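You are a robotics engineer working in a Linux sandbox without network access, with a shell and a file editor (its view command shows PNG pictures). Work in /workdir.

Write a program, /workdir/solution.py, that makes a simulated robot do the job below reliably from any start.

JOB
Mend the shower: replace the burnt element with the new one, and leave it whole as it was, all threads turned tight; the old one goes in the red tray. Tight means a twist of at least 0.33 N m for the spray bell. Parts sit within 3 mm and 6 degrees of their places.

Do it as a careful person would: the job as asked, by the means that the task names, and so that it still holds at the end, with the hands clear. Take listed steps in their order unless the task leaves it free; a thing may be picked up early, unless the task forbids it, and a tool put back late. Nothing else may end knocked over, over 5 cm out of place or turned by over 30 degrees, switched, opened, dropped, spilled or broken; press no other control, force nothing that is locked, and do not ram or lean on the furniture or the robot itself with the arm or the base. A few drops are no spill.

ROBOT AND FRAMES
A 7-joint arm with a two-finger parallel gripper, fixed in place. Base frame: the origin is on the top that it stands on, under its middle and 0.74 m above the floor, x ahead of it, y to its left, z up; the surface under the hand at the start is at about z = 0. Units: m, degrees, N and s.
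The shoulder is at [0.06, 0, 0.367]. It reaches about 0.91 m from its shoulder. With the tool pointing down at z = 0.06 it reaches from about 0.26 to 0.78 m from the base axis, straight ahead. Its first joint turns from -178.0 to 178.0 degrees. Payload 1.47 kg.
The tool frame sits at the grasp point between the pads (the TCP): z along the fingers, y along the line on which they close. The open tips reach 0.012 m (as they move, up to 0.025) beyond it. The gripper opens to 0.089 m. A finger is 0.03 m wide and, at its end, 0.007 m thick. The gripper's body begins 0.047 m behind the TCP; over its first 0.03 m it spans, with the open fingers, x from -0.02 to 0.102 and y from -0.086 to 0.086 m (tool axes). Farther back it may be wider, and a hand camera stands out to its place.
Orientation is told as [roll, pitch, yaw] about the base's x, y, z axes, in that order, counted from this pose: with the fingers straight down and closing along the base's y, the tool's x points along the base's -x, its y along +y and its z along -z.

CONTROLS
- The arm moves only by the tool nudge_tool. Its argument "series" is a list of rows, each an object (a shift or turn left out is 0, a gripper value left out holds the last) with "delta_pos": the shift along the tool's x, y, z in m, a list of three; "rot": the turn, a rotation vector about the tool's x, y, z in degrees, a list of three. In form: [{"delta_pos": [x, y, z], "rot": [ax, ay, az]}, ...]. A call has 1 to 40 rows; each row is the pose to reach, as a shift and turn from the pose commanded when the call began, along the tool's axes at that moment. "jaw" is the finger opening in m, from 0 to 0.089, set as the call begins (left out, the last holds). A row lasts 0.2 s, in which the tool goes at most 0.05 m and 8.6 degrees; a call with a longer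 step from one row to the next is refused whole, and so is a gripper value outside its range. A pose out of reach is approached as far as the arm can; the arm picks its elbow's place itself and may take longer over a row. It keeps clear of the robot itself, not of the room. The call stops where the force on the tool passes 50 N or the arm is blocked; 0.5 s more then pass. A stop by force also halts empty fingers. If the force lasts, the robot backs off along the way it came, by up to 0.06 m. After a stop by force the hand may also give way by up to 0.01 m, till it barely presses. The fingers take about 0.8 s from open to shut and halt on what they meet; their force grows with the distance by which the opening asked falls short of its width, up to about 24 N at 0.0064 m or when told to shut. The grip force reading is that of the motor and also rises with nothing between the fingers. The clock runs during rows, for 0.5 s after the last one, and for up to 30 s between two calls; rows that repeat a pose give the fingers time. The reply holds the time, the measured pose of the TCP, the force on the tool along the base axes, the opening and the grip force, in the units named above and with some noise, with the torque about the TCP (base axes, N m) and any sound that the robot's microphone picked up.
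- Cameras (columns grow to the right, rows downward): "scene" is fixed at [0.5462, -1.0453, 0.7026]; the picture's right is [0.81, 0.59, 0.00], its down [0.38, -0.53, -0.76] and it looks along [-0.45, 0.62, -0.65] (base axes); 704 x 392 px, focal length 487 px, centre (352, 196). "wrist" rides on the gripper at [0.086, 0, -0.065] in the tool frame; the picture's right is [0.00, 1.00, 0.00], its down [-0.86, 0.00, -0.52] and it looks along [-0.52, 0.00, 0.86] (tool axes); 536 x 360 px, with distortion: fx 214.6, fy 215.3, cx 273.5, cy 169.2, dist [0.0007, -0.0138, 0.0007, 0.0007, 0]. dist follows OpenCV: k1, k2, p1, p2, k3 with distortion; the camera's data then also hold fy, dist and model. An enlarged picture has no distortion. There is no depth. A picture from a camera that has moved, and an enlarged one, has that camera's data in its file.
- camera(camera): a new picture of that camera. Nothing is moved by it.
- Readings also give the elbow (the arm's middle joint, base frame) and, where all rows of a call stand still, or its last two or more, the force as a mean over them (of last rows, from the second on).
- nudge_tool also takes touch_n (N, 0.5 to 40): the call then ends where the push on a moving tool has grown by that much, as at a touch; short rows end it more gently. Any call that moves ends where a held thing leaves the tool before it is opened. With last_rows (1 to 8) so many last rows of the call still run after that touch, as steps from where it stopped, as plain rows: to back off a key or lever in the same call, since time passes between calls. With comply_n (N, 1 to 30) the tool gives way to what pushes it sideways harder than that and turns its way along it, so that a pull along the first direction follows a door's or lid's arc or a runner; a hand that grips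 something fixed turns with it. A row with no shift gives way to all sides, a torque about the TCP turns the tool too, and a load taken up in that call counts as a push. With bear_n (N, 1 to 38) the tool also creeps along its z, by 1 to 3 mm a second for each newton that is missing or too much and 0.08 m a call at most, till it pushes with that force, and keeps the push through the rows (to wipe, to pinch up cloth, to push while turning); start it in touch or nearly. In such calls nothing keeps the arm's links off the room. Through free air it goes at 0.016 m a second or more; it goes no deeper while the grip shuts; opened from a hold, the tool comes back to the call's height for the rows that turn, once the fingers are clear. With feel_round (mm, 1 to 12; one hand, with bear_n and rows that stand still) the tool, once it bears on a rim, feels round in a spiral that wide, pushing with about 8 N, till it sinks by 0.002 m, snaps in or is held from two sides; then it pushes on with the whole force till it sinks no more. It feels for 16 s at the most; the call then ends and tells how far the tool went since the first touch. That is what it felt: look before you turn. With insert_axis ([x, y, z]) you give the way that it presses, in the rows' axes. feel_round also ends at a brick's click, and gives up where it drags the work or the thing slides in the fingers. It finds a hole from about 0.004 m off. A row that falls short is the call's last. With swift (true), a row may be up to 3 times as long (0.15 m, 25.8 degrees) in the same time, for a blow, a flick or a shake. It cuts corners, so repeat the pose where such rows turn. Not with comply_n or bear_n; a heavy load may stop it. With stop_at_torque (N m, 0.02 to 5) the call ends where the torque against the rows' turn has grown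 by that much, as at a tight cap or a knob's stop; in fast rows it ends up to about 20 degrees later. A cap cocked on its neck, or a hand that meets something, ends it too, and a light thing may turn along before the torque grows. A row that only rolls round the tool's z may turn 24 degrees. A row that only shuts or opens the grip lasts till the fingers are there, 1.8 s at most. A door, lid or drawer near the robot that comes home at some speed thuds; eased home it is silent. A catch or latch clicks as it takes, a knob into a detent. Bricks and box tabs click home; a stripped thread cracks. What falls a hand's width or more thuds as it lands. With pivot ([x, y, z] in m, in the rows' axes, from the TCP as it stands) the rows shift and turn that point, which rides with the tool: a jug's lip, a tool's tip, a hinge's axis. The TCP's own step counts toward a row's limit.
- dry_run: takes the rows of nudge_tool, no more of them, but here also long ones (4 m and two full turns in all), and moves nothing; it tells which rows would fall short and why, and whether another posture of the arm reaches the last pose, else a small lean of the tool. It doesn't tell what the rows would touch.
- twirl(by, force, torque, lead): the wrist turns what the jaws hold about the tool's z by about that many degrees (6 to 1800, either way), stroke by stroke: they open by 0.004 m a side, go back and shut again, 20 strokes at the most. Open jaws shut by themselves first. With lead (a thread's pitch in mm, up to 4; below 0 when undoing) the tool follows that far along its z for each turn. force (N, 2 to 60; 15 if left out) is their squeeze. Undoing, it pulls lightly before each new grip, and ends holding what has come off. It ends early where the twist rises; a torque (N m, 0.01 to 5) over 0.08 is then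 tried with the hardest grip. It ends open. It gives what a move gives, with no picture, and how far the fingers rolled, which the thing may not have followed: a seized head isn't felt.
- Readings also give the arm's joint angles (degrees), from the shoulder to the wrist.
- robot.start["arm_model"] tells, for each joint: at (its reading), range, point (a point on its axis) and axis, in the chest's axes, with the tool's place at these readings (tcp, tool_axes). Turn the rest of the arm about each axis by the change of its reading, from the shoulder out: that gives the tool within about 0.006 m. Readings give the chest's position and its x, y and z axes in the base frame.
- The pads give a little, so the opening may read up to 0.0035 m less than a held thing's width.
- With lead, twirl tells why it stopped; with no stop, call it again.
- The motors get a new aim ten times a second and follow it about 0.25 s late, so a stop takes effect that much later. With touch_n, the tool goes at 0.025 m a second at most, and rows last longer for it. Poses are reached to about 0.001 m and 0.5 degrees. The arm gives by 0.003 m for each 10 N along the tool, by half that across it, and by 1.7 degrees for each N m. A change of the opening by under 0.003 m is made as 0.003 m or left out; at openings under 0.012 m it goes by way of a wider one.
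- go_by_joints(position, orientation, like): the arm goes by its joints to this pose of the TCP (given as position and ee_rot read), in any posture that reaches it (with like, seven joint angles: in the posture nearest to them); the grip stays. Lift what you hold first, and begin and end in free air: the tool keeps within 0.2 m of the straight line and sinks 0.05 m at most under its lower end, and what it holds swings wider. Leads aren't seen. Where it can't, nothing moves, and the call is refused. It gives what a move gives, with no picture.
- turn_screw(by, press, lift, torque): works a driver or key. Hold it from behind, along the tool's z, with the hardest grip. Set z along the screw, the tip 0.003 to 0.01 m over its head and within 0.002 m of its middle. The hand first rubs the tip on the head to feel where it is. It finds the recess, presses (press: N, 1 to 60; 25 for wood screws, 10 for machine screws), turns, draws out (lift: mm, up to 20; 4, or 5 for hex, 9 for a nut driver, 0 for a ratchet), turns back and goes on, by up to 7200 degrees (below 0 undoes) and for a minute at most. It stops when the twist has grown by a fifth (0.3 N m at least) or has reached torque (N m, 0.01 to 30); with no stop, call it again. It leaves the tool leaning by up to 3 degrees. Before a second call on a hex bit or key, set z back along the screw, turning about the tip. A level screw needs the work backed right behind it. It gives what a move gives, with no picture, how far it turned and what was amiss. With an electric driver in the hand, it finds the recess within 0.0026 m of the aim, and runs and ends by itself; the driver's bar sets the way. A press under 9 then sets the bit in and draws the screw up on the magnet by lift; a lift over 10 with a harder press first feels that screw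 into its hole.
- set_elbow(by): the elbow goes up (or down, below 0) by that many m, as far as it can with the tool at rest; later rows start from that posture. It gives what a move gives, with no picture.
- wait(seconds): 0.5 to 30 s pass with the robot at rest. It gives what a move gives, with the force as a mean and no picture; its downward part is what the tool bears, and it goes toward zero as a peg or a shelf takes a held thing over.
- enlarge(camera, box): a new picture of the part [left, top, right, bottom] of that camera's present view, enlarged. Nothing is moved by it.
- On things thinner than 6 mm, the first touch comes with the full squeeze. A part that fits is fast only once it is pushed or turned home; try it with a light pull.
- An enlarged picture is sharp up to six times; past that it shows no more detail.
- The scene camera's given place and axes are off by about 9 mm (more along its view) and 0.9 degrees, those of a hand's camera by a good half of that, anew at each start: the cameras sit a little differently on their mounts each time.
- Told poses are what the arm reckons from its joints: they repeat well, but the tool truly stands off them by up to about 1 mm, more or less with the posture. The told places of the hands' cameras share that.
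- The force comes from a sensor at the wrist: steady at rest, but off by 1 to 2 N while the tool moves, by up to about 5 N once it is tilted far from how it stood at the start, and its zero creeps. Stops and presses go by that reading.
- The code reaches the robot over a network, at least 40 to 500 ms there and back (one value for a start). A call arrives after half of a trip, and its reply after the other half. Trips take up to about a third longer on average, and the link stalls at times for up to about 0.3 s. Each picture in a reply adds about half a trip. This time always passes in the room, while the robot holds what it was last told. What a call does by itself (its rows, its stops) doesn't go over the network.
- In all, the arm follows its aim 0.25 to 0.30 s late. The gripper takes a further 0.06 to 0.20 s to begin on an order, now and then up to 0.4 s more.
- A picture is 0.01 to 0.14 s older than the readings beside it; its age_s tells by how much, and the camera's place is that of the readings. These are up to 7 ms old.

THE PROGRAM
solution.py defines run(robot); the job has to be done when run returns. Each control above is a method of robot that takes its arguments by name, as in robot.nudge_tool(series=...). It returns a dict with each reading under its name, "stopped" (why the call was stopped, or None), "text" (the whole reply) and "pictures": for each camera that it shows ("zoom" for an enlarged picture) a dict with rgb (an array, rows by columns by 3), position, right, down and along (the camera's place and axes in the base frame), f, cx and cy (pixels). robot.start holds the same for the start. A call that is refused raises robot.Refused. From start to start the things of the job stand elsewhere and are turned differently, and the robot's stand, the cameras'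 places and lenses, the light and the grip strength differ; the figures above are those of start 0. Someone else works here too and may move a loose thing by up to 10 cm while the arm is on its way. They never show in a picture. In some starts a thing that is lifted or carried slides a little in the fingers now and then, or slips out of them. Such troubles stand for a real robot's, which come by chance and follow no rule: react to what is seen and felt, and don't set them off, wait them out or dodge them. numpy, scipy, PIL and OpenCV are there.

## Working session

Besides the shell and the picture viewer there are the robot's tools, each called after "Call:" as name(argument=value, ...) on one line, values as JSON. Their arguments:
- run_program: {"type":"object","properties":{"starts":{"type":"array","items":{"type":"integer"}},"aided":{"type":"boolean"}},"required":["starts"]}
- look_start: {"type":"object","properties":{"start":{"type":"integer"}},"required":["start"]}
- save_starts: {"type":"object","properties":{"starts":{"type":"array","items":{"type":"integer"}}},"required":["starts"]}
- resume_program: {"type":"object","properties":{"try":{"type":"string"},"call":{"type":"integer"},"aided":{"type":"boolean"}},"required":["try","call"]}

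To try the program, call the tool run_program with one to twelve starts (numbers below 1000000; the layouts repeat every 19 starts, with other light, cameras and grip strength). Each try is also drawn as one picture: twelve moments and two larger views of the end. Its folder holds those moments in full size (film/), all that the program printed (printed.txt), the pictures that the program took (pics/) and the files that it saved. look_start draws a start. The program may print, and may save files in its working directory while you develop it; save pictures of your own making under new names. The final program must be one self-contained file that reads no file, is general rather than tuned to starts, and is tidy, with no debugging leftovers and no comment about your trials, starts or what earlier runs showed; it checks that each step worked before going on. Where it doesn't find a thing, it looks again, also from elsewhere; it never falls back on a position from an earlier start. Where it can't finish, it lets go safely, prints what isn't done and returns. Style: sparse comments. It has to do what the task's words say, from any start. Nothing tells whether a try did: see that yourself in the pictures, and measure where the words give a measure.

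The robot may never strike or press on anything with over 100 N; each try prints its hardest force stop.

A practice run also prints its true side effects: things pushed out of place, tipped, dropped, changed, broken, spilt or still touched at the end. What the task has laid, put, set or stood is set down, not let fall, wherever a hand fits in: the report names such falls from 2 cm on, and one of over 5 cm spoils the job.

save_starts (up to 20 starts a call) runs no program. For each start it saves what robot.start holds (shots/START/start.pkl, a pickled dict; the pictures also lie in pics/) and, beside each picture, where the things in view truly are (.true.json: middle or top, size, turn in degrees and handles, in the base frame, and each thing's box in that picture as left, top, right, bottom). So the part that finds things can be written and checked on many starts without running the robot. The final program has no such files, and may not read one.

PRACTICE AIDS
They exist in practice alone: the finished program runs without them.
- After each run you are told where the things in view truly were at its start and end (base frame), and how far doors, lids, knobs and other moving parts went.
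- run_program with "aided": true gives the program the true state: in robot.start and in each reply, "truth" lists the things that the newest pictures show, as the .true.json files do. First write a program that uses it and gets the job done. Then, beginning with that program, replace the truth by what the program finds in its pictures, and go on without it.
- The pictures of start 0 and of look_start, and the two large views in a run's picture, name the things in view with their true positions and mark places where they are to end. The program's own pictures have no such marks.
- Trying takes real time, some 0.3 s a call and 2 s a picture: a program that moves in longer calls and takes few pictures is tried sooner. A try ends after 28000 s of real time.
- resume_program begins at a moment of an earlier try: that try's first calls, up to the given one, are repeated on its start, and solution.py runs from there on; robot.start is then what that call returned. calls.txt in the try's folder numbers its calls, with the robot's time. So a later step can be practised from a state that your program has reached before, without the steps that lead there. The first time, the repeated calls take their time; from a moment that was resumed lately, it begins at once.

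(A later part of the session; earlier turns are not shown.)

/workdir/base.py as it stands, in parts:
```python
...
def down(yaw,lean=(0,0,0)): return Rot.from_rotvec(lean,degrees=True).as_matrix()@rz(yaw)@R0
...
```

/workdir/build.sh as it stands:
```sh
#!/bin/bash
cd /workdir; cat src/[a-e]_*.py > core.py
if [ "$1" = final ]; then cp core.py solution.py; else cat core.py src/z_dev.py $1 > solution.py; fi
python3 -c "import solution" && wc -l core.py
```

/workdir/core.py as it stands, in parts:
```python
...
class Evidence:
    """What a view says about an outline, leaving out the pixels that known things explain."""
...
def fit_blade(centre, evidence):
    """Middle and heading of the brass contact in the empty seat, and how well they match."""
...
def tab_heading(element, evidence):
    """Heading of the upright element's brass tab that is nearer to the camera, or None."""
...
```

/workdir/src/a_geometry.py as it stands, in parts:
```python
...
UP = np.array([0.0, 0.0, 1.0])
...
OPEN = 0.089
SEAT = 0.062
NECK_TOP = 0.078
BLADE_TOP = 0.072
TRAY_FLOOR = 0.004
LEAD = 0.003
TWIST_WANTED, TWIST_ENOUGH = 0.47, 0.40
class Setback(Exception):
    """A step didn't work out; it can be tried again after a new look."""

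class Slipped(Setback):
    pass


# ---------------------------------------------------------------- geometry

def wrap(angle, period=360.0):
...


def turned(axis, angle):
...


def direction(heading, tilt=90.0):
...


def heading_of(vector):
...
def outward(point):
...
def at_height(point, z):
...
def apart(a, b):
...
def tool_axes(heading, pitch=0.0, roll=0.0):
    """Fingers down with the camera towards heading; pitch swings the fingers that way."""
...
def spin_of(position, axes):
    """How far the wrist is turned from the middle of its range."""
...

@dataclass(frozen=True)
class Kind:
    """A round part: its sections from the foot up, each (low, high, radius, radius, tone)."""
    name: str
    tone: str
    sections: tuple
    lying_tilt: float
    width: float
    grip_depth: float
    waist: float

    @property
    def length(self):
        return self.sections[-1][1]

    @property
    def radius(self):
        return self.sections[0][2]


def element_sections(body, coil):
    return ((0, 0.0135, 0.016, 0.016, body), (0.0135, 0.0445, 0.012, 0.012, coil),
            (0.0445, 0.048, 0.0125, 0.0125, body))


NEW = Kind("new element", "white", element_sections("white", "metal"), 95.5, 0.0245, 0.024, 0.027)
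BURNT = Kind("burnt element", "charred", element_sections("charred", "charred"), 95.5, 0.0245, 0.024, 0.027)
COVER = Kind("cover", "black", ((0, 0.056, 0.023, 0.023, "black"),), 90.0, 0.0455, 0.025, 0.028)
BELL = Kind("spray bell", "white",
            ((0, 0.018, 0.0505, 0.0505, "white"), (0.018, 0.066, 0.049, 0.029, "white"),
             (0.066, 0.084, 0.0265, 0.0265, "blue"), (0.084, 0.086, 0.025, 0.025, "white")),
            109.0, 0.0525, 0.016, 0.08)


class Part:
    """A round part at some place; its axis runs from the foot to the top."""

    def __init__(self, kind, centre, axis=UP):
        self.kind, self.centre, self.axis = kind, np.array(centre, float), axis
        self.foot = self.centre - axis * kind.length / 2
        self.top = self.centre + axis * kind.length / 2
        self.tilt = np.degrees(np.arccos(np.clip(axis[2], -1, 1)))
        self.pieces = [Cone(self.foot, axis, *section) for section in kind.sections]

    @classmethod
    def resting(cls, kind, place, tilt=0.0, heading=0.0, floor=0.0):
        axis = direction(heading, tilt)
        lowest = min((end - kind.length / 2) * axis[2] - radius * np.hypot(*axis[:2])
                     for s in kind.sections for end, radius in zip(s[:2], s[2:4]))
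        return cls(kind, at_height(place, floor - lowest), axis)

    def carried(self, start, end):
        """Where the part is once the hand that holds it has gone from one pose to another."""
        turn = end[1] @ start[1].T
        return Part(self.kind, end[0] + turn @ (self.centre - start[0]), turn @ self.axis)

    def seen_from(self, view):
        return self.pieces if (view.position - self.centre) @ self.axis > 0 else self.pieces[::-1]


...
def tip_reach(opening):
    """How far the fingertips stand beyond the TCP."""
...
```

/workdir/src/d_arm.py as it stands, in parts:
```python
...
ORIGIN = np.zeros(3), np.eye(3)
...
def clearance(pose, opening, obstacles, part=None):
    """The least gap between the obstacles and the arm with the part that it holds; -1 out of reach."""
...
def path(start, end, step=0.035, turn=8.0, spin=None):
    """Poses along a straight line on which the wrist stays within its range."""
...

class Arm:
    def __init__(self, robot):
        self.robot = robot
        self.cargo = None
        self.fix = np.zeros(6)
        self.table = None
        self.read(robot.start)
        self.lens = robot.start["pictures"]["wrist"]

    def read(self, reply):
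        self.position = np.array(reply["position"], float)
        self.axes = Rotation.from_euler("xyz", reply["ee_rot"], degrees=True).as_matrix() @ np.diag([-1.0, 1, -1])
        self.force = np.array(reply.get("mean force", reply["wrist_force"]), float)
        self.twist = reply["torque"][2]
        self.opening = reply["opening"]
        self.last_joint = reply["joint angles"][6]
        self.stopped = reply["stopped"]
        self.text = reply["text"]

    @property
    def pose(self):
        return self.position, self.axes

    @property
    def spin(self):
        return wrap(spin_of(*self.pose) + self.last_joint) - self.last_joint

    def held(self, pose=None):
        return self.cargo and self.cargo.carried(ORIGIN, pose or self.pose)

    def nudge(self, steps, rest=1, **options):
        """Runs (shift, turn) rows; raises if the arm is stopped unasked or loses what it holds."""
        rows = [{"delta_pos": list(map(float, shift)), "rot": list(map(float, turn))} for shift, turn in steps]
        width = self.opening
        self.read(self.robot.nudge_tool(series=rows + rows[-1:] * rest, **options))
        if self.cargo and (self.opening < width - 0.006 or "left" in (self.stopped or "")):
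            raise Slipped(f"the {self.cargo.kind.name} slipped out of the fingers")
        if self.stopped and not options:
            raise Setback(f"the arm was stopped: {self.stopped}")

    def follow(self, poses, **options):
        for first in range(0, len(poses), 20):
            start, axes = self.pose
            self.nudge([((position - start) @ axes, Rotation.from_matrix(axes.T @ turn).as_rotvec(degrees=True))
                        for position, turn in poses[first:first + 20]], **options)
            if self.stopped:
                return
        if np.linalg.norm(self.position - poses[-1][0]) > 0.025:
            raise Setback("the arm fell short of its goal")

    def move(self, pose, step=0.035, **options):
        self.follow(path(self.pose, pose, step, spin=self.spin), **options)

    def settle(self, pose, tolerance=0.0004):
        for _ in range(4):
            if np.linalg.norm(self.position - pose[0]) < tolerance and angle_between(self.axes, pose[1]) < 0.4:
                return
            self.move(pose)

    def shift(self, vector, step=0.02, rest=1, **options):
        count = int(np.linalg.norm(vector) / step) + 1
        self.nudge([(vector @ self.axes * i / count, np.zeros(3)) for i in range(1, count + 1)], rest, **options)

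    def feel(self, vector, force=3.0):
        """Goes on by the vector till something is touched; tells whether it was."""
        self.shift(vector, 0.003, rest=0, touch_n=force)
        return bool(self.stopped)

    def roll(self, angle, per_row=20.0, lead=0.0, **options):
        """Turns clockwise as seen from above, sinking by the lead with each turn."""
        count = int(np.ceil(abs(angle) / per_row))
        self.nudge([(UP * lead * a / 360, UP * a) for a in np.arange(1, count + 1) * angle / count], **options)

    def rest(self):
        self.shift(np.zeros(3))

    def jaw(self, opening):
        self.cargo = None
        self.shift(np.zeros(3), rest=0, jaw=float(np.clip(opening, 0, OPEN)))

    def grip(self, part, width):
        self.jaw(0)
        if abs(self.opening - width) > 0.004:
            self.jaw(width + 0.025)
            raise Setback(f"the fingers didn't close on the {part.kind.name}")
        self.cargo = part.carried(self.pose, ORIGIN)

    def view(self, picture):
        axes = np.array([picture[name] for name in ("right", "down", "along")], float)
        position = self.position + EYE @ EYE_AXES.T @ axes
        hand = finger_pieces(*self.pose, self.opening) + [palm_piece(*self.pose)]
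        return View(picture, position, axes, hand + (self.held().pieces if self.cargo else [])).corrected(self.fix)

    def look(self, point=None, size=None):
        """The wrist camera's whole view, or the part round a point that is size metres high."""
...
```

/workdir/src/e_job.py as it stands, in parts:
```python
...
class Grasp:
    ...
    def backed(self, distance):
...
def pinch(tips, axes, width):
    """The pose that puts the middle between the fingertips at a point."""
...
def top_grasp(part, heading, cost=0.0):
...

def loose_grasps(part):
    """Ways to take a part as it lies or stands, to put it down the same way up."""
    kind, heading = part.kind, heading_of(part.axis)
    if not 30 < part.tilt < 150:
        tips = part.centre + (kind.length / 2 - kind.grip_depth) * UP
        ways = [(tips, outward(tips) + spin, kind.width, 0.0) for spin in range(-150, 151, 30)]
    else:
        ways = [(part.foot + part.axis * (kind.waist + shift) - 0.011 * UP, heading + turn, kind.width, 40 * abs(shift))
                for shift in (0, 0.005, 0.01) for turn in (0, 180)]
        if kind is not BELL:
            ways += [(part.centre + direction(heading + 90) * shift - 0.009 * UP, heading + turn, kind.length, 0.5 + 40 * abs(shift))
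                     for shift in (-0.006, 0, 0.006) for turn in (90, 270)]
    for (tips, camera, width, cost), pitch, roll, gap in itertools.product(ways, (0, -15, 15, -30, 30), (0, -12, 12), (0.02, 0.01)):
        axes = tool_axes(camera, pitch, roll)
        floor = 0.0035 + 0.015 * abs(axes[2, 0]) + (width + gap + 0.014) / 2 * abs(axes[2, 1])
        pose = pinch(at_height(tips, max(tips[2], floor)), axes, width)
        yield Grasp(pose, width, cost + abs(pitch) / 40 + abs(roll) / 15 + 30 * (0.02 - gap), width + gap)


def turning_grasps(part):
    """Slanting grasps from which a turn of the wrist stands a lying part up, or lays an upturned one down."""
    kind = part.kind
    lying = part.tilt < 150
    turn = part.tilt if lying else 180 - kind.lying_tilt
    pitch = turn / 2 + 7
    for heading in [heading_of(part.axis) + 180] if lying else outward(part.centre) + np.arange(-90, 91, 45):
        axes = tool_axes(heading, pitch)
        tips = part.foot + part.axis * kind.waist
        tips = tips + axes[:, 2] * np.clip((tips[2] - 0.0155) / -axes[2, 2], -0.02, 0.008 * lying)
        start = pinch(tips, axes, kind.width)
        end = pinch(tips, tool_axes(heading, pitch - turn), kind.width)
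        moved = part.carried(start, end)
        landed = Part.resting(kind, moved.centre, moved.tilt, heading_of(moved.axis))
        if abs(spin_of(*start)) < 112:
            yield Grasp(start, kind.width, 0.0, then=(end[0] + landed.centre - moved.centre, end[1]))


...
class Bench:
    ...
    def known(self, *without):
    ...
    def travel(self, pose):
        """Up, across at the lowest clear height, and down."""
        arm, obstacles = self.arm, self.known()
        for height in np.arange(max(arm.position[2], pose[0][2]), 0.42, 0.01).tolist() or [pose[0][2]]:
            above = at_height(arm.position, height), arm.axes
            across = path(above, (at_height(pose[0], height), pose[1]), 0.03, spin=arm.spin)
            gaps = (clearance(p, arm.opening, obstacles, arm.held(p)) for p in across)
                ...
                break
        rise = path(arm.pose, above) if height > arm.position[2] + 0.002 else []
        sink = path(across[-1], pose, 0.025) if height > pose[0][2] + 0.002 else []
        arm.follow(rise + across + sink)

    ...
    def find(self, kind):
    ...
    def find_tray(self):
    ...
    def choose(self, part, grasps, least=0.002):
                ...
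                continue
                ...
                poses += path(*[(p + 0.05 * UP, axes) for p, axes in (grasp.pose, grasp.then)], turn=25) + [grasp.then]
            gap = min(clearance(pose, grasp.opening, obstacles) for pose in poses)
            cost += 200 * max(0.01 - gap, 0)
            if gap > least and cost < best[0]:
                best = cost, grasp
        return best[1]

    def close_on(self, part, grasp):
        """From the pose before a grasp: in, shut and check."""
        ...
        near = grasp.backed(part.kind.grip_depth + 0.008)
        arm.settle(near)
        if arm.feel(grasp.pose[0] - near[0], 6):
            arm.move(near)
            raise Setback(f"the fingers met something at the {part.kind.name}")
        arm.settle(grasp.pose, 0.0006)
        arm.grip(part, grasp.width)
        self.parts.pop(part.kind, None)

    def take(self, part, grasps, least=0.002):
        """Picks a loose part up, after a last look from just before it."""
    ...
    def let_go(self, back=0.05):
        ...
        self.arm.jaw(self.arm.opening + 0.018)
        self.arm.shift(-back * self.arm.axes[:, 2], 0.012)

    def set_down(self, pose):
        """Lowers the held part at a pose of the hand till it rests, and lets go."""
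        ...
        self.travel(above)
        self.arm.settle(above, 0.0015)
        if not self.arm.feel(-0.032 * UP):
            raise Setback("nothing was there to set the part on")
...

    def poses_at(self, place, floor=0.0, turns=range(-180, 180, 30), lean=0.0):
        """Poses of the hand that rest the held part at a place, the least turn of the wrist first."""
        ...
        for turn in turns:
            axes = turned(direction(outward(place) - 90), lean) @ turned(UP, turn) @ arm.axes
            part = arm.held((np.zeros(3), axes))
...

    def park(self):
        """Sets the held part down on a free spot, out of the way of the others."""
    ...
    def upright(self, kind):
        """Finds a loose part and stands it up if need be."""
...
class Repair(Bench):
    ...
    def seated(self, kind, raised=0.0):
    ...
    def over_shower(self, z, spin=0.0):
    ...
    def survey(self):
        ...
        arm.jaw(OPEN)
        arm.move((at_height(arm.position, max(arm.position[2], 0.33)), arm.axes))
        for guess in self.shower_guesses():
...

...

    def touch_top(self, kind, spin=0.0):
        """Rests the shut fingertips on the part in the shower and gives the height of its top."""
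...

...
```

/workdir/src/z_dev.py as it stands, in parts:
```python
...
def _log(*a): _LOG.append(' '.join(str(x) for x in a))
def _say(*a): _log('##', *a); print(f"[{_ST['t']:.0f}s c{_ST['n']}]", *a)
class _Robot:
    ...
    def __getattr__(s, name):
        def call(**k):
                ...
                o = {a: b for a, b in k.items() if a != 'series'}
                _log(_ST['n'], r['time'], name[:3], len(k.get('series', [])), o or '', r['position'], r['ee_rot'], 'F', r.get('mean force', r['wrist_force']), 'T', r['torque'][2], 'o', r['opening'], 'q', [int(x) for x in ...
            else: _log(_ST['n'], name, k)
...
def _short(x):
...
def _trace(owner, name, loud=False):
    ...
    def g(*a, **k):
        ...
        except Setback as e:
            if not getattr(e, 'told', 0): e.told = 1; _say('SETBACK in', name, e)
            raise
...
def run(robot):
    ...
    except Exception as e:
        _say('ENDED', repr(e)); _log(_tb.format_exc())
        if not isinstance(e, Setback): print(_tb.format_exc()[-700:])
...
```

```bash
cd /workdir && cat > lg.sh <<'E'
#!/bin/bash
# lg.sh run from to : compact log between call numbers
awk -v a=$2 -v b=${3:-9999} '{if ($1 ~ /^[0-9]+$/) n=$1; if (n>=a && n<=b) print}' /workdir/runs/$1/log.txt | sed -e 's/, / /g' -e "s/'//g" -e 's/ nud / /' -e 's/ q \[[-0-9]* [-0-9]* \([-0-9]*\) [-0-9]* \([-0-9]*\) \([-0-9]*\) \([-0-9]*\)\]/ q \1,\2,\3,\4/' | cut -c1-${W:-190}
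E
chmod +x lg.sh; ./lg.sh 013_start0 0 48; echo; ./lg.sh 013_start0 118; echo;  ./lg.sh 013_start7 55 | head -24; ./lg.sh 013_start10 122 | head -30;  ./lg.sh 013_start8 124 | head -20
```

```text
>> survey
1 0.8 1 {jaw: 0.089} [0.0232 -0.4135 0.3653] [0.1 -0.1 -0.1] F [-0.04 0.0 0.06] T 0.0 o 0.0888 q 5,1,68,84 
2 1.9 2  [0.0232 -0.4135 0.3653] [0.1 -0.1 -0.1] F [-0.03 0.05 0.0] T 0.0 o 0.0888 q 5,1,68,84 
<< spot_showers ([ 0.2063 -0.4808  0.    ])
>> sight_shower [ 0.2063 -0.4808  0.    ]
3 4.1 7  [0.2069 -0.4811 0.3301] [0.2 -0.1 -13.1] F [-0.1 0.1 -0.1] T -0.01 o 0.0888 q 15,-1,64,121 
4 enlarge {camera: wrist box: [0 0 536 360]}
<< spot_showers ([ 0.2213 -0.4928  0.    ])
5 enlarge {camera: wrist box: [212 99 320 172]}
6 8.6 17  [0.2211 -0.4929 0.3299] [-0.1 0.1 108.0] F [-0.2 0.0 0.0] T 0.0 o 0.0888 q 23,-4,65,3 
7 enlarge {camera: wrist box: [0 0 536 360]}
8 enlarge {camera: wrist box: [217 86 329 161]}
9 13.1 17  [0.2209 -0.4928 0.3297] [0.1 -0.1 -131.9] F [-0.2 0.0 -0.1] T -0.01 o 0.0888 q 32,-6,65,-115 
10 enlarge {camera: wrist box: [0 0 536 360]}
11 enlarge {camera: wrist box: [217 85 329 161]}
<< sight_shower ((.,.,.),(.,.,.))
<< calibrate ([ 0.0036 -0.0014 -0.0024 -0.0002 -0.0003 -0.0002],[ 0.2186 -0.4873  0.148 ])
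12 15.5 6  [0.2179 -0.4867 0.1855] [-0.3 -0.2 -132.0] F [-0.3 -0.1 0.1] T -0.01 o 0.0888 q 30,-15,45,-108 
13 enlarge {camera: wrist box: [180 144 358 264]}
14 19.5 16  [0.2183 -0.4878 0.1851] [-0.1 0.1 108.0] F [-0.3 0.1 -0.2] T 0.0 o 0.0888 q 12,-5,43,4 
15 enlarge {camera: wrist box: [177 145 356 265]}
16 23.6 16  [0.219 -0.4868 0.1845] [-0.1 0.1 -11.7] F [-0.2 -0.1 0.0] T 0.0 o 0.0888 q -6,3,43,117 
17 enlarge {camera: wrist box: [177 144 356 265]}
<< calibrate ([ 0.003  -0.0003 -0.003  -0.0037 -0.0025 -0.0014],[ 0.2184 -0.4874  0.148 ])
>> map_bench (.,.,.)
<< spot_tray (<tray [ 301. -645.    0.]>,0.7310)
<< spot_tray (<tray [ 314. -642.    0.]>,0.2606)
<< spot_tray (<tray [ 301. -646.    0.]>,0.8159)
<< fit_part (<new element [ 125.9 -566.3   14.9] t96 h-66>,0.8353)
<< fit_part (<new element [ 125.3 -566.6   14.9] t96 h-63>,0.8327)
<< fit_part (<new element [-152.4 -365.8   14.9] t96 h-114>,0.1224)
<< fit_part (<new element [-268.6 -418.9   24. ] t180 h-0>,0.1521)
<< fit_part (<new element [218.6 226.3  24. ] t180 h0>,0.1523)
<< fit_part (<new element [-527.5  437.1   14.9] t96 h27>,0.2022)
<< fit_part (<new element [ 128.2 -566.    14.9] t96 h-63>,0.7547)
<< fit_part (<new element [-450.  -254.6   14.9] t96 h66>,0.1352)
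>> bell_off
>> touch_top spray bell -119.7881
>> travel ([ 0.2184 -0.4874  0.1864],.)
18 26.5 2  [0.218 -0.4876 0.1866] [-0.1 0.0 -11.6] F [-0.1 0.1 -0.3] T -0.01 o 0.0888 q -6,3,43,117 
19 28.1 1 {jaw: 0.0} [0.2183 -0.4873 0.1864] [0.1 -0.1 -11.8] F [-0.1 0.07 -0.05] T 0.0 o 0.0 q -6,3,43,117 
20 30.1 7 {touch_n: 3.0} [0.2178 -0.4874 0.1723] [0.1 -0.1 -11.8] F [0.0 -0.1 0.2] T -0.01 o 0.0 q -4,2,41,117 stopped in row 7: the force on the tool changed by as much as was asked; the co
<< touch_top 0.1479
21 31.4 3  [0.2178 -0.4878 0.192] [0.1 -0.1 -11.8] F [-0.1 0.0 0.0] T -0.01 o 0.0 q -4,2,44,118 
>> grip_seated spray bell -140.0000
>> travel ([ 0.2184 -0.4874  0.1853],.)
22 33.1 5  [0.2186 -0.4878 0.1858] [0.1 -0.1 -32.1] F [-0.2 0.2 0.1] T 0.0 o 0.0 q -8,4,43,137 
>> close_on <spray bell [ 218.4 -487.4  105. ] t0 h0> <grasp w0.0525 o0.072 c0.00 spin-140 lean0>
23 34.8 1 {jaw: 0.0725} [0.2186 -0.4878 0.1858] [0.1 -0.1 -32.1] F [-0.24 0.18 0.09] T 0.0 o 0.0725 q -8,4,43,137 
24 35.9 2  [0.2183 -0.487 0.1778] [0.1 -0.1 -32.1] F [-0.4 -0.3 0.0] T 0.0 o 0.0725 q -8,4,42,136 
25 36.9 2  [0.219 -0.4875 0.1782] [-0.3 0.4 -32.0] F [-0.4 0.1 0.0] T 0.0 o 0.0725 q -8,3,42,137 
26 38.0 2  [0.2177 -0.4876 0.1792] [0.2 -0.3 -31.9] F [-0.2 0.1 0.2] T -0.02 o 0.0725 q -8,4,42,136 
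27 39.0 2  [0.2186 -0.487 0.1781] [-0.1 0.4 -31.9] F [-0.2 0.1 0.0] T -0.01 o 0.0725 q -8,3,42,137 
28 41.3 8 {touch_n: 6} [0.2184 -0.487 0.1535] [0.0 0.4 -31.9] F [-0.4 -0.2 0.2] T 0.0 o 0.0725 q -8,4,39,136 
29 42.4 2  [0.2191 -0.4875 0.1546] [-0.2 -0.1 -31.9] F [-0.2 0.0 0.2] T 0.0 o 0.0725 q -8,5,39,136 
30 43.4 2  [0.2177 -0.4875 0.1546] [0.2 -0.3 -32.0] F [-0.4 0.0 -0.2] T -0.01 o 0.0725 q -8,5,39,135 
31 44.5 2  [0.2192 -0.4876 0.154] [-0.1 0.4 -32.0] F [-0.2 0.0 0.6] T 0.0 o 0.0725 q -8,4,39,136 
32 45.5 2  [0.2176 -0.4869 0.1542] [-0.2 -0.1 -31.9] F [-0.1 -0.3 -0.2] T -0.01 o 0.0725 q -8,5,38,136 
33 47.4 1 {jaw: 0.0} [0.2177 -0.4872 0.1544] [0.0 -0.3 -31.9] F [-0.32 -0.43 0.2] T -0.01 o 0.0525 q -8,5,38,135 
>> unscrew
34 52.2 21  [0.2186 -0.487 0.1567] [-0.1 -0.1 -112.0] F [-0.5 -1.3 0.2] T -0.01 o 0.0525 q 41,-27,43,-120 
>> holds_fast
35 53.3 2  [0.2186 -0.487 0.1567] [-0.1 -0.1 -112.0] F [-0.42 -1.11 0.24] T 0.01 o 0.0525 q 41,-27,43,-120 
36 54.6 3  [0.2186 -0.4869 0.1568] [-0.1 -0.1 -112.0] F [1.87 -5.48 -8.61] T 0.01 o 0.0525 q 41,-27,43,-120 
37 55.6 2  [0.2186 -0.487 0.1567] [-0.1 -0.2 -112.0] F [0.2 -1.1 -0.1] T 0.01 o 0.0525 q 41,-27,43,-120 
<< holds_fast True
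>> regrip_bell -140.0000
38 56.9 1 {jaw: 0.068} [0.2182 -0.487 0.1566] [0.2 0.3 -112.0] F [-0.05 -0.32 -0.03] T -0.01 o 0.0684 q 41,-27,43,-121 
39 60.4 14  [0.2182 -0.4865 0.1567] [-0.2 -0.2 -32.2] F [-0.2 -0.2 0.2] T 0.0 o 0.0684 q -7,4,39,137 
40 61.4 2  [0.2181 -0.488 0.1564] [0.1 0.0 -32.0] F [0.1 -0.6 0.1] T -0.03 o 0.0684 q -7,4,39,136 
41 62.5 2  [0.2191 -0.4875 0.1565] [0.1 0.0 -32.0] F [-0.6 -0.1 0.2] T -0.03 o 0.0684 q -7,4,39,136 
42 63.5 2  [0.2176 -0.4872 0.1574] [0.1 0.0 -32.1] F [0.1 -0.2 0.3] T -0.01 o 0.0684 q -7,4,39,136 
43 64.7 2  [0.2195 -0.4874 0.1566] [0.1 0.0 -32.0] F [-0.1 0.0 0.2] T -0.01 o 0.0684 q -7,4,39,136 
44 66.5 1 {jaw: 0.0} [0.2189 -0.4878 0.1565] [0.1 -0.1 -31.8] F [-0.69 -0.52 0.29] T 0.07 o 0.0529 q -7,4,39,136 
45 71.3 21  [0.2184 -0.4881 0.1591] [-0.1 -0.1 -111.6] F [-3.1 -0.5 2.0] T -0.08 o 0.0529 q 41,-27,44,-121 
>> holds_fast
46 72.4 2  [0.2184 -0.4881 0.1591] [-0.1 -0.1 -111.6] F [-3.36 -0.66 2.18] T -0.08 o 0.0529 q 41,-27,44,-121 
47 73.6 3  [0.2183 -0.4881 0.1591] [-0.1 -0.1 -111.6] F [-1.52 -5.07 -6.62] T -0.07 o 0.0529 q 41,-27,44,-121 
48 74.7 2  [0.2184 -0.4881 0.1591] [-0.1 -0.1 -111.5] F [-2.9 -1.8 -0.2] T -0.07 o 0.0529 q 41,-27,44,-121 
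<< holds_fast True
>> regrip_bell -140.0000

118 194.8 12  [0.2992 -0.648 0.0752] [-0.1 0.0 108.1] F [-0.3 0.0 -0.2] T -0.01 o 0.0244 q 17,-18,57,10 
119 197.4 11 {touch_n: 3.0} [0.2991 -0.6484 0.053] [-0.1 0.0 108.0] F [-0.2 -0.4 0.6] T -0.02 o 0.0244 q 16,-18,56,9 stopped in row 10: the force on the tool changed by as much as was asked;
>> let_go
120 198.6 1 {jaw: 0.0424} [0.2991 -0.6484 0.0529] [-0.1 0.0 108.0] F [-0.39 -0.34 0.17] T -0.01 o 0.0425 q 16,-18,56,9 
121 200.5 6  [0.2994 -0.6483 0.1029] [-0.1 0.0 108.0] F [0.0 -0.4 0.0] T -0.03 o 0.0422 q 16,-17,59,9 
>> element_in
>> travel ([ 0.2184 -0.4874  0.125 ],.)
122 203.0 9  [0.2175 -0.4872 0.1254] [-0.1 0.1 108.0] F [-0.4 -0.2 0.0] T -0.03 o 0.0422 q 19,-15,36,10 
123 enlarge {camera: wrist box: [217 145 318 213]}
<< fit_blade ([ 0.2182 -0.4874  0.    ],134.2500,0.9546)
>> upright new element
>> find new element
>> hover [ 0.1259 -0.5663  0.024 ] 0.1300 <new element [ 125.9 -566.3   14.9] t96 h-66> <spray bell [  19.7 -400.6   43.8] t1 h117> <cover [ 399.7 -520.6   28.1] t0 h165> <burnt element [ 29
124 204.8 1 {jaw: 0.089} [0.2178 -0.4873 0.1251] [-0.1 0.0 108.0] F [-0.13 -0.25 -0.03] T -0.02 o 0.0884 q 19,-15,36,10 
>> travel ([ 0.1259 -0.5663  0.154 ],.)
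125 207.1 7  [0.1252 -0.5667 0.1539] [0.0 -0.2 96.8] F [-0.2 -0.3 -0.1] T -0.02 o 0.0884 q 16,-12,46,7 
>> glance
126 enlarge {camera: wrist box: [0 0 536 360]}
<< glance .
<< fit_part (<new element [ 125.9 -566.8   14.9] t96 h-63>,0.8822)
<< fit_part (<new element [260.5  41.5  14.9] t96 h3>,0.1965)
>> inspect <new element [ 125.9 -566.8   14.9] t96 h-63>
127 enlarge {camera: wrist box: [193 87 345 189]}
<< fit_part (<new element [ 126.4 -567.3   14.9] t96 h-65>,0.9278)
<< inspect <new element [ 126.4 -567.3   14.9] t96 h-65>
<< find <new element [ 126.4 -567.3   14.9] t96 h-65>
>> take <new element [ 126.4 -567.3   14.9] t96 h-65> .
>> travel ([ 0.1277 -0.57    0.0786],.)
128 210.1 8  [0.1286 -0.5706 0.0781] [-0.1 0.1 115.4] F [-0.3 -0.4 -0.1] T -0.02 o 0.0884 q 17,-18,38,-6 
>> inspect <new element [ 126.4 -567.3   14.9] t96 h-65>
129 enlarge {camera: wrist box: [163 113 375 256]}
<< fit_part (<new element [ 126.9 -566.8   14.9] t96 h-65>,0.9023)
<< inspect <new element [ 126.9 -566.8   14.9] t96 h-65>
>> close_on <new element [ 126.9 -566.8   14.9] t96 h-65> <grasp w0.0245 o0.035 c0.30 spin19 lean0>
130 211.9 1 {jaw: 0.0345} [0.1285 -0.5705 0.0784] [0.0 0.2 115.4] F [-0.3 -0.25 -0.03] T -0.02 o 0.0344 q 17,-18,38,-6 
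131 213.0 2  [0.1278 -0.5691 0.0605] [0.0 0.2 115.4] F [-0.2 -0.1 -0.1] T -0.02 o 0.0344 q 16,-19,36,-6 
132 214.1 2  [0.1286 -0.5699 0.0605] [0.0 -0.3 115.4] F [-0.6 -0.4 -0.2] T -0.03 o 0.0344 q 16,-19,37,-5 
133 215.2 2  [0.1283 -0.5688 0.0604] [0.0 0.2 115.9] F [-0.4 -0.3 0.1] T -0.02 o 0.0344 q 16,-19,36,-6 
134 216.2 2  [0.1274 -0.5699 0.0608] [0.0 -0.4 115.4] F [-0.3 0.0 -0.1] T -0.01 o 0.0344 q 16,-19,37,-6 
135 219.1 11 {touch_n: 6} [0.1281 -0.57 0.0294] [0.1 -0.3 115.4] F [-0.4 -0.3 -0.1] T -0.02 o 0.0344 q 14,-20,34,-5 
136 220.2 2  [0.1276 -0.5697 0.0282] [0.0 0.1 115.4] F [-0.3 -0.5 0.0] T -0.02 o 0.0344 q 14,-20,33,-5 
137 221.2 2  [0.1284 -0.5691 0.0283] [0.0 0.2 115.4] F [-0.3 -0.6 0.1] T -0.02 o 0.0344 q 14,-20,33,-5 
138 222.5 1 {jaw: 0.0} [0.1284 -0.5691 0.0284] [0.0 0.2 115.4] F [-0.14 -0.33 0.2] T -0.01 o 0.0314 q 14,-20,33,-5 
139 223.6 1 {jaw: 0.0495} [0.1284 -0.569 0.0283] [0.0 0.2 115.4] F [-0.18 -0.42 0.09] T -0.01 o 0.0492 q 14,-20,33,-5 
## SETBACK in close_on the fingers didnt close on the new element
## ENDED Setback("the fingers didnt close on the new element")
Traceback (most recent call last):
  File "solution.py" line 1328 in run
    try: _run(_Robot(robot))
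         ~~~~^^^^^^^^^^^^^^^
  File "solution.py" line 1266 in run
    step()
    ~~~~^^
  File "solution.py" line 1307 in g
    try: r = f(*a **k)
             ~^^^^^^^^^
  File "solution.py" line 1196 in element_in
    self.take(self.upright(NEW) self.tab_grasps)
              ~~~~~~~~~~~~^^^^^
  File "solution.py" line 1307 in g
    try: r = f(*a **k)
             ~^^^^^^^^^
  File "solution.py" line 1018 in upright
    self.take(part loose_grasps)
    ~~~~~~~~~^^^^^^^^^^^^^^^^^^^^
  File "solution.py" line 1307 in g
    try: r = f(*a **k)
             ~^^^^^^^^^
  File "solution.py" line 945 in take
    self.close_on(part grasp)
    ~~~~~~~~~~~~~^^^^^^^^^^^^^
  File "solution.py" line 1307 in g
    try: r = f(*a **k)
             ~^^^^^^^^^
  File "solution.py" line 930 in close_on
    arm.grip(part grasp.width)
    ~~~~~~~~^^^^^^^^^^^^^^^^^^^
  File "solution.py" line 697 in grip
    raise Setback(f"the fingers didnt close on the {part.kind.name}")
<run_path>.Setback: the fingers didnt close on the new element

55 88.4 2  [0.29 -0.4879 0.1618] [-0.2 0.3 -24.6] F [-0.2 0.4 0.1] T 0.0 o 0.0679 q -6,3,42,137 
56 90.1 1 {jaw: 0.0} [0.29 -0.4876 0.1621] [-0.2 0.3 -24.6] F [-0.11 0.48 0.26] T 0.0 o 0.0522 q -6,3,42,137 
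57 94.9 21  [0.2906 -0.4874 0.164] [-0.1 -0.2 -104.6] F [-0.3 0.2 0.1] T 0.01 o 0.0522 q 44,-32,48,-118 
>> holds_fast
58 95.9 2  [0.2906 -0.4874 0.164] [-0.1 -0.2 -104.7] F [-0.37 0.16 0.05] T 0.0 o 0.0522 q 44,-32,48,-118 
59 97.2 3  [0.2903 -0.4874 0.1673] [-0.1 -0.2 -104.7] F [-0.23 0.35 -0.53] T 0.0 o 0.0522 q 44,-31,48,-118 
60 98.2 2  [0.2906 -0.4874 0.1641] [-0.1 -0.2 -104.7] F [-0.1 0.0 -0.1] T 0.0 o 0.0522 q 44,-32,48,-118 
<< holds_fast False
>> lift_out
61 99.9 6  [0.2908 -0.4882 0.1755] [-0.1 -0.2 -104.7] F [-0.2 0.2 -0.7] T 0.0 o 0.0522 q 45,-30,49,-119 
62 101.7 6  [0.2908 -0.4876 0.2264] [0.0 -0.3 -104.6] F [-0.3 0.2 0.2] T 0.0 o 0.0206 q 50,-26,55,-121 stopped in row 6: the held thing left the tool; the commanded pose is now the measured 
## SETBACK in lift_out the spray bell slipped out of the fingers
## ENDED Slipped(the spray bell slipped out of the fingers)
Traceback (most recent call last):
  File "solution.py" line 1328 in run
    try: _run(_Robot(robot))
         ~~~~^^^^^^^^^^^^^^^
  File "solution.py" line 1266 in run
    step()
    ~~~~^^
  File "solution.py" line 1307 in g
    try: r = f(*a **k)
             ~^^^^^^^^^
  File "solution.py" line 1152 in bell_off
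122 enlarge {camera: wrist box: [187 86 344 191]}
<< fit_part (<new element [526.3 346.8  14.9] t96 h16>,0.7871)
<< inspect <new element [526.3 346.8  14.9] t96 h16>
<< find <new element [526.3 346.8  14.9] t96 h16>
>> take <new element [526.3 346.8  14.9] t96 h16> .
>> travel ([0.5033 0.3781 0.0812],.)
123 231.8 19  [0.5035 0.3775 0.0806] [-13.5 29.1 100.1] F [-0.5 0.2 -0.3] T 0.03 o 0.0883 q -35,-2,48,132 
>> inspect <new element [526.3 346.8  14.9] t96 h16>
124 enlarge {camera: wrist box: [162 103 370 242]}
<< fit_part (<new element [526.3 346.3  14.9] t96 h16>,0.8698)
<< inspect <new element [526.3 346.3  14.9] t96 h16>
>> close_on <new element [526.3 346.3  14.9] t96 h16> <grasp w0.048 o0.068 c2.05 spin-115 lean32>
125 234.3 1 {jaw: 0.068} [0.5035 0.3775 0.081] [-13.5 29.1 100.1] F [-0.7 0.1 -0.4] T 0.05 o 0.0676 q -35,-2,48,132 
126 235.4 2  [0.509 0.37 0.066] [-14.0 29.3 99.4] F [-0.6 0.0 -0.9] T 0.05 o 0.0676 q -35,-2,46,132 
127 238.4 11 {touch_n: 6} [0.5186 0.3568 0.0395] [-14.0 29.3 99.4] F [-0.7 0.2 -0.4] T 0.05 o 0.0676 q -34,-1,43,132 
128 239.6 2  [0.5197 0.3562 0.0383] [-14.0 29.3 99.4] F [-0.7 0.0 -0.3] T 0.05 o 0.0676 q -34,-1,43,132 
129 240.7 2  [0.5188 0.3561 0.0396] [-13.5 29.1 100.1] F [-0.7 0.4 -0.5] T 0.04 o 0.0676 q -34,-1,43,131 
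130 241.9 2  [0.5187 0.356 0.0382] [-14.0 29.3 99.4] F [-0.6 0.4 -0.5] T 0.03 o 0.0676 q -34,-1,43,132 
131 243.1 2  [0.5187 0.3557 0.0392] [-14.0 29.3 99.3] F [-0.5 0.4 -0.5] T 0.02 o 0.0676 q -34,-1,43,132 
132 245.2 1 {jaw: 0.0} [0.5127 0.3655 0.0455] [-13.9 29.0 99.9] F [-10.28 2.74 8.64] T -0.04 o 0.0205 q -34,-1,44,132 
133 247.7 1 {jaw: 0.07300000000000001} [0.5117 0.3673 0.0471] [-13.9 28.8 100.0] F [-1.03 0.42 -0.59] T 0.05 o 0.0731 q -34,-1,44,132 
## SETBACK in close_on the fingers didnt close on the new element
## ENDED Setback("the fingers didnt close on the new element")
Traceback (most recent call last):
  File "solution.py" line 1328 in run
    try: _run(_Robot(robot))
         ~~~~^^^^^^^^^^^^^^^
  File "solution.py" line 1266 in run
    step()
    ~~~~^^
124 205.8 2  [0.7195 -0.3325 0.0633] [0.0 14.9 178.5] F [-0.5 -0.2 0.6] T 0.02 o 0.0448 q 8,0,38,-28 
125 206.8 2  [0.7185 -0.3313 0.0615] [0.1 15.4 178.5] F [-0.5 -0.3 0.2] T 0.03 o 0.0448 q 8,0,37,-28 
126 207.8 2  [0.7203 -0.3319 0.0622] [0.0 14.9 178.5] F [-0.7 -0.2 0.5] T 0.03 o 0.0448 q 8,0,38,-28 
127 210.7 11 {touch_n: 6} [0.7287 -0.3323 0.0323] [0.1 14.9 178.5] F [-0.2 -0.1 1.0] T 0.01 o 0.0448 q 7,0,39,-28 
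128 211.7 2  [0.7273 -0.332 0.0316] [0.0 14.9 178.5] F [-0.5 -0.1 0.5] T 0.02 o 0.0448 q 7,0,39,-28 
129 212.9 1 {jaw: 0.0} [0.7273 -0.332 0.0316] [0.0 14.9 178.5] F [-0.45 -0.09 0.53] T 0.02 o 0.0316 q 7,0,39,-28 
130 214.2 1 {jaw: 0.0495} [0.7273 -0.332 0.0315] [0.0 14.9 178.5] F [-0.39 -0.12 0.47] T 0.01 o 0.0491 q 7,0,39,-28 
## SETBACK in close_on the fingers didnt close on the new element
## ENDED Setback("the fingers didnt close on the new element")
Traceback (most recent call last):
  File "solution.py" line 1328 in run
    try: _run(_Robot(robot))
         ~~~~^^^^^^^^^^^^^^^
  File "solution.py" line 1266 in run
    step()
    ~~~~^^
  File "solution.py" line 1307 in g
    try: r = f(*a **k)
             ~^^^^^^^^^
  File "solution.py" line 1196 in element_in
```

```bash
cd /workdir && python3 - <<'E'
s=open('src/d_arm.py').read()
a=s.index("class Arm:"); b=s.index("    def view(self, picture):")
s=s[:a]+'''class Arm:
    def __init__(self, robot):
        self.robot = robot
        self.cargo, self.width = None, 0.0
        self.fix = np.zeros(6)
        self.table = None
        self.lens = robot.start["pictures"]["wrist"]
        self.read(robot.start)
        self.aim = self.pose

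    def read(self, reply):
        self.position = np.array(reply["position"], float)
        self.axes = Rotation.from_euler("xyz", reply["ee_rot"], degrees=True).as_matrix() @ np.diag([-1.0, 1, -1])
        self.force = np.array(reply.get("mean force", reply["wrist_force"]), float)
        self.twist = reply["torque"][2]
        self.opening = reply["opening"]
        self.last_joint = reply["joint angles"][6]
        self.stopped = reply["stopped"]
        self.text = reply["text"]

    @property
    def pose(self):
        return self.position, self.axes

    @property
    def spin(self):
        return wrap(spin_of(*self.aim) + self.last_joint) - self.last_joint

    def held(self, pose=None):
        return self.cargo and self.cargo.carried(ORIGIN, pose or self.pose)

    def nudge(self, steps, rest=1, **options):
        """Runs (shift, turn) rows; raises if the arm is stopped unasked or loses what it holds."""
        rows = [{"delta_pos": list(map(float, shift)), "rot": list(map(float, turn))} for shift, turn in steps]
        self.read(self.robot.nudge_tool(series=rows + rows[-1:] * rest, **options))
        (start, axes), (shift, turn) = self.aim, steps[-1]
        self.aim = start + axes @ shift, axes @ turned(turn, 1)
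        short = "out of reach" in self.text
        if self.stopped or short:
            self.aim = self.pose
        if self.cargo and (self.opening < self.width - 0.006 or "left the tool" in self.text):
            part, self.cargo = self.held(), None
            raise Slipped(part)
        if short or self.stopped and not options:
            raise Setback(f"the arm didn't get where it was sent: {self.stopped or 'out of reach'}")

    def follow(self, poses, **options):
        for first in range(0, len(poses), 20):
            start, axes = self.aim
            self.nudge([((position - start) @ axes, Rotation.from_matrix(axes.T @ turn).as_rotvec(degrees=True))
                        for position, turn in poses[first:first + 20]], **options)
            if self.stopped:
                return

    def move(self, pose, step=0.035, **options):
        self.follow(path(self.aim, pose, step, spin=self.spin), **options)

    def shift(self, vector, step=0.02, rest=1, **options):
        count = int(np.linalg.norm(vector) / step) + 1
        self.nudge([(vector @ self.aim[1] * i / count, np.zeros(3)) for i in range(1, count + 1)], rest, **options)

    def feel(self, vector, force=3.0):
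        """Goes on by the vector till something is touched; tells whether it was."""
        self.shift(vector, 0.003, rest=0, touch_n=force)
        return bool(self.stopped)

    def roll(self, angle, per_row=20.0, lead=0.0, **options):
        """Turns clockwise as seen from above, sinking by the lead with each turn."""
        count = int(abs(angle) / per_row) + 1
        self.nudge([(UP * lead * a / 360, UP * a) for a in np.arange(1, count + 1) * angle / count], **options)

    def jaw(self, opening):
        self.cargo = None
        if abs(opening - self.opening) > 0.002:
            self.shift(np.zeros(3), rest=0, jaw=float(np.clip(opening, 0, OPEN)))

    def grip(self, part, width):
        self.jaw(0)
        if abs(self.opening - width) > 0.004:
            self.jaw(width + 0.02)
            raise Setback(f"the fingers didn't close on the {part.kind.name}")
        part = part.carried(self.pose, ORIGIN)
        self.cargo, self.width = Part(part.kind, part.centre * [1, 0, 1], part.axis), self.opening

'''+s[b:]
open('src/d_arm.py','w').write(s)

s=open('src/a_geometry.py').read()
s=s.replace('''class Slipped(Setback):
    pass
''','''class Slipped(Setback):
    def __init__(self, part):
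        super().__init__(f"the {part.kind.name} slipped out of the fingers")
        self.part = part
''')
a=s.index("@dataclass(frozen=True)"); b=s.index("class Part:")
s=s[:a]+'''@dataclass(frozen=True)
class Kind:
    """A round part. Sections run from the foot up: (low, high, radius, radius, tone)."""
    name: str
    tone: str
    sections: tuple
    lying_tilt: float
    width: float        # where it is gripped from above
    grip_depth: float   # of the fingertips below its top
    waist: float        # height at which it is gripped to be turned over
    holds: tuple        # (height, width) of the grips across it as it lies, the best first

    @property
    def length(self):
        return self.sections[-1][1]

    @property
    def radius(self):
        return self.sections[0][2]


def element_kind(name, body, coil):
    sections = ((0, 0.0135, 0.016, 0.016, body), (0.0135, 0.0445, 0.012, 0.012, coil),
                (0.0445, 0.048, 0.0125, 0.0125, body))
    holds = ((0.033, 0.0245), (0.039, 0.0245), (0.006, 0.032), (0.046, 0.0245), (0, 0.032), (-0.006, 0.032))
    return Kind(name, body, sections, 95.5, 0.0245, 0.024, 0.026, holds)


NEW = element_kind("new element", "white", "metal")
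BURNT = element_kind("burnt element", "charred", "charred")
COVER = Kind("cover", "black", ((0, 0.056, 0.023, 0.023, "black"),), 90.0, 0.0455, 0.025, 0.028,
             ((0.028, 0.0455), (0.012, 0.0455), (0.044, 0.0455), (0, 0.0455), (0.056, 0.0455)))
BELL = Kind("spray bell", "white",
            ((0, 0.018, 0.0505, 0.0505, "white"), (0.018, 0.066, 0.049, 0.027, "white"),
             (0.066, 0.084, 0.0263, 0.0263, "blue"), (0.084, 0.086, 0.025, 0.025, "white")),
            109.0, 0.0525, 0.016, 0.08, ((0.085, 0.0525), (0.089, 0.0525)))


'''+s[b:]
open('src/a_geometry.py','w').write(s)

s=open('src/e_job.py').read()
a=s.index("def loose_grasps"); b=s.index("def turning_grasps")
s=s[:a]+'''def loose_grasps(part):
    """Ways to take a part as it lies or stands, to put it down the same way up."""
    kind, heading = part.kind, heading_of(part.axis)
    if 30 < part.tilt < 150:
        ways = [(part.foot + part.axis * height, heading + turn, width, 0.15 * rank)
                for rank, (height, width) in enumerate(kind.holds) for turn in (0, 180)]
        if kind is not BELL:
            ways += [(part.centre + direction(heading + 90) * shift, heading + turn, kind.length, 0.7 + 40 * abs(shift))
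                     for shift in (-0.006, 0, 0.006) for turn in (90, 270)]
    else:
        point = part.centre + (kind.length / 2 - kind.grip_depth + 0.011) * UP
        width = kind.width if part.tilt < 30 else 2 * kind.radius
        ways = [(point, outward(point) + spin, width, 0.0) for spin in range(-150, 151, 30)]
    for (point, camera, width, cost), pitch, roll, gap in itertools.product(
            ways, (0, -15, 15, -30, 30), (0, -10, 10), (0.02, 0.009)):
        axes = tool_axes(camera, pitch, roll)
        lowest = 0.0035 + 0.015 * abs(axes[2, 0]) + (width + gap + 0.014) / 2 * abs(axes[2, 1])
        depth = min(0.011, (point[2] - lowest) / -axes[2, 2])
        if depth > 0.002 and width + gap < OPEN:
            yield Grasp(pinch(point + depth * axes[:, 2], axes, width), width,
                        cost + abs(pitch) / 30 + abs(roll) / 10 + 30 * (0.02 - gap), width + gap)


'''+s[b:]
s=s.replace('''        for height in np.arange(max(arm.position[2], pose[0][2]), 0.42, 0.01).tolist() or [pose[0][2]]:
            above = at_height(arm.position, height), arm.axes
''','''        lowest = max(arm.aim[0][2], pose[0][2])
        for height in np.arange(lowest, max(lowest, 0.42) + 0.005, 0.01):
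            above = at_height(arm.aim[0], height), arm.aim[1]
''').replace("rise = path(arm.pose, above) if height > arm.position[2] + 0.002 else []","rise = path(arm.aim, above) if height > arm.aim[0][2] + 0.002 else []").replace("sink = path(across[-1], pose, 0.025) if height > pose[0][2] + 0.002 else []","sink = path(across[-1], pose, 0.025) if height > pose[0][2] else []")
s=s.replace('''            gap = min(clearance(pose, grasp.opening, obstacles) for pose in poses)
            cost += 200 * max(0.01 - gap, 0)
            if gap > least and cost < best[0]:
                best = cost, grasp
''','''            gap = min(clearance(grasp.pose, grasp.width, obstacles),
                      *(clearance(pose, grasp.opening, obstacles) for pose in poses))
            cost += 150 * max(0.008 - gap, 0)
            if gap > least and cost < best[0] and clearance(grasp.pose, grasp.width + 0.005, part.pieces) > 0.001:
                best = cost, grasp
''')
s=s.replace('''        arm.settle(near)
        if arm.feel(grasp.pose[0] - near[0], 6):
            arm.move(near)
            raise Setback(f"the fingers met something at the {part.kind.name}")
        arm.settle(grasp.pose, 0.0006)
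''','''        arm.move(near)
        if arm.feel(grasp.pose[0] - arm.position, 6):
            arm.move(near)
            raise Setback(f"the fingers met something at the {part.kind.name}")
''').replace("        self.arm.settle(above, 0.0015)\n","").replace("self.arm.shift(-back * self.arm.axes[:, 2], 0.012)","self.arm.shift(-back * self.arm.aim[1][:, 2], 0.012)")
s=s.replace("turned(UP, turn) @ arm.axes","turned(UP, turn) @ arm.aim[1]")
s=s.replace("arm.move((at_height(arm.position, max(arm.position[2], 0.33)), arm.axes))","arm.shift(max(0.33 - arm.position[2], 0) * UP)")
a=s.index("    def touch_top")
s=s[:a]+'''    def touch_top(self, kind, spin=0.0, most=0.012):
        """How far the top of what is in the shower stands above the place of a part's top."""
        arm = self.arm
        level = self.seated(kind).top[2] + tip_reach(0)
        self.travel(self.over_shower(level + most + 0.003, spin))
        arm.jaw(0)
        return arm.position[2] - level if arm.feel(-(most + 0.007) * UP) else None

    def leave_top(self):
        self.arm.shift(0.02 * UP)

    def grip_seated(self, kind, spin=0.0, raised=0.0):
        part = self.seated(kind, raised)
        grasp = top_grasp(part, outward(self.shower) + spin)
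        self.travel(grasp.backed(kind.grip_depth + 0.015))
        self.close_on(part, grasp)

    def regrip_bell(self, spin):
        arm, bell = self.arm, self.arm.held()
        height = arm.position[2]
        arm.jaw(0.068)
        self.parts[BELL] = bell
        arm.roll(arm.spin - spin - 10, 23)
        arm.move(self.over_shower(height, spin))
        arm.grip(bell, BELL.width)
        del self.parts[BELL]

    def holds_fast(self):
        """Whether the part in the fingers resists a light pull."""
        arm = self.arm
        before = arm.force[2]
        arm.shift(0.004 * UP, rest=2)
        fast = arm.force[2] < before - 4
        arm.shift(-0.004 * UP * fast)
        return fast

    def unscrew(self):
        arm = self.arm
        for stroke in range(8):
            if not self.holds_fast():
                return
            if stroke:
                self.regrip_bell(-self.STROKE / 2)
            arm.roll(-self.STROKE, 14, LEAD)
        raise Setback("the bell doesn't come loose")

    def lift_out(self):
        arm = self.arm
        arm.shift(0.012 * UP, 0.003)
        inner = {BELL: COVER, COVER: BURNT}.get(arm.cargo.kind)
        top = SEAT + inner.length if inner else NECK_TOP
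        arm.shift((top + 0.015 - arm.held().foot[2]) * UP, 0.012)
        if inner:
            self.parts[inner] = self.seated(inner)

    def take_off(self, kind, spin=0.0):
        """Grips the part if it is on the shower; tells whether it is."""
        if apart(self.parts[kind].centre, self.shower) > 0.04:
            return False
        self.parts[kind] = self.seated(kind)
        raised = self.touch_top(kind, spin)
        self.leave_top()
        if raised is None:
            return False
        self.tops.setdefault(kind, raised)
        self.grip_seated(kind, spin, raised)
        return True

    def bell_off(self):
        if not self.take_off(BELL, -self.STROKE / 2):
            self.parts[COVER] = self.seated(COVER)
            return self.find(BELL)
        self.unscrew()
        self.lift_out()
        self.park()

    def cover_off(self):
        if not self.take_off(COVER):
            self.parts[BURNT] = self.seated(BURNT)
            return self.find(COVER)
        self.lift_out()
        self.park()

    def burnt_out(self):
        self.find_tray()
        if self.take_off(BURNT):
            self.lift_out()
        else:
            self.take(self.find(BURNT), loose_grasps)
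            self.arm.shift(0.03 * UP, 0.012)
        for lean in range(0, 46, 5):
            for pose in self.poses_at(self.tray.centre, TRAY_FLOOR, lean=lean):
                if clearance(pose, 0.045, self.known(self.tray)) > 0.01:
                    self.set_down(pose)
                    return
        raise Setback("the tray is out of reach")

    def tab_grasps(self, part):
        heading = tab_heading(part, self.closeup)
        if heading is None:
            raise Setback("the element's tabs aren't seen")
        return [top_grasp(part, heading + turn) for turn in (0, 180)]

    def element_in(self):
        arm = self.arm
        self.travel(self.over_shower(0.125))
        blade, heading, match = fit_blade(self.shower, Evidence(arm.look(self.shower + SEAT * UP, 0.05)))
        if match < 0.6:
            raise Setback("the contact isn't seen")
        self.take(self.upright(NEW), self.tab_grasps)
        arm.shift(0.03 * UP, 0.012)
        arm.look(arm.held().centre, 0.07)
        spin = wrap(heading - outward(self.shower), 180)
        self.lower_onto(spin, NECK_TOP + 0.015, BLADE_TOP + 0.004)
        self.let_go(0.03)
        self.touch_top(NEW, spin)
        self.press_home()
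        self.leave_top()

    def press_home(self):
        arm = self.arm
        for _ in range(25):
            arm.shift(np.r_[arm.force[:2] * 0.0002, -0.002], rest=2)
            if "snap" in arm.text or arm.force[2] > 40:
                break
        arm.shift(UP * arm.force[2] / 2000)

    def lower_onto(self, spin, clear, near):
        """Carries the held part over the shower with its foot at the clear height, and feels it down."""
        arm = self.arm
        axes = tool_axes(outward(self.shower) + spin)
        foot = arm.held((np.zeros(3), axes)).foot
        self.travel((at_height(self.shower, clear) - foot, axes))
        arm.look(arm.held().centre, 0.1)
        for z in (near + 0.005, near, SEAT - 0.004):
            if arm.feel(at_height(self.shower, z) - arm.held().foot, 4):
                break
        return arm.held().foot[2] - SEAT

    def standing_grasps(self, part):
        return [top_grasp(part, outward(part.centre) + spin) for spin in range(-150, 151, 30)]

    def cover_on(self):
        self.take(self.upright(COVER), self.standing_grasps)
        self.arm.shift(0.03 * UP, 0.012)
        self.arm.look(self.arm.held().centre, 0.1)
        self.lower_onto(0, SEAT + NEW.length + 0.018, NECK_TOP)
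        self.parts.pop(NEW)
        self.let_go(0.03)
        self.touch_top(COVER)
        self.leave_top()

    def bell_on(self):
        arm = self.arm
        self.take(self.upright(BELL), self.standing_grasps)
        arm.shift(0.03 * UP, 0.012)
        self.arm.look(self.arm.held().top, 0.1)
        self.lower_onto(self.STROKE / 2, SEAT + COVER.length + 0.018, NECK_TOP + 0.005)
        self.parts.pop(COVER)
        for stroke in range(8):
            arm.shift(-0.0015 * UP)
            arm.roll(self.STROKE, 12, LEAD, stop_at_torque=0.15)
            if arm.stopped:
                break
            self.regrip_bell(self.STROKE / 2)
        self.regrip_bell(60)
        zero = arm.twist
        for _ in range(40):
            arm.roll(2)
            if arm.twist - zero > TWIST_WANTED:
                break
        self.let_go(0.03)
        self.touch_top(BELL)
        self.leave_top()

    def attempt(self, step):
        for _ in range(3):
            try:
                step()
                return True
            except Slipped as slip:
                self.parts[slip.part.kind] = slip.part
                self.arm.jaw(OPEN)
                self.arm.shift(0.03 * UP)
                self.arm.look()
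                self.robot.camera(camera="scene")
            except Setback:
                if self.arm.cargo:
                    return False
                self.arm.shift(0.05 * UP)
        return False


def run(robot):
    job = Repair(robot)
    job.tops = {}
    for step in (job.survey, job.bell_off, job.cover_off, job.burnt_out, job.element_in, job.cover_on, job.bell_on):
        if not job.attempt(step):
            print("failed", step)
            return
    job.arm.move(job.over_shower(0.33))
'''
open('src/e_job.py','w').write(s)
s=open('src/z_dev.py').read()
s=s.replace("_say('ENDED', repr(e)); _log(_tb.format_exc())","_say('ENDED', repr(e))").replace("(r['stopped'] or '')[:90]","(r['stopped'] or '').replace('stopped in row','S').replace('the force on the tool changed by as much as was asked','touch').replace('; the commanded pose is now the measured one','')[:90]")
s=s.replace("_say('SETBACK in', name, e)","_say('SETBACK in', name, e, _short(e.part) if hasattr(e, 'part') else '')")
open('src/z_dev.py','w').write(s)
E
./build.sh; grep -h "left the tool" runs/013_start7/log.txt | cut -c100-
```

```text
1305 core.py
-109, 28, 50, 108, -26, 55, -121] stopped in row 6: the held thing left the tool; the commanded pose is now the measured one
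```

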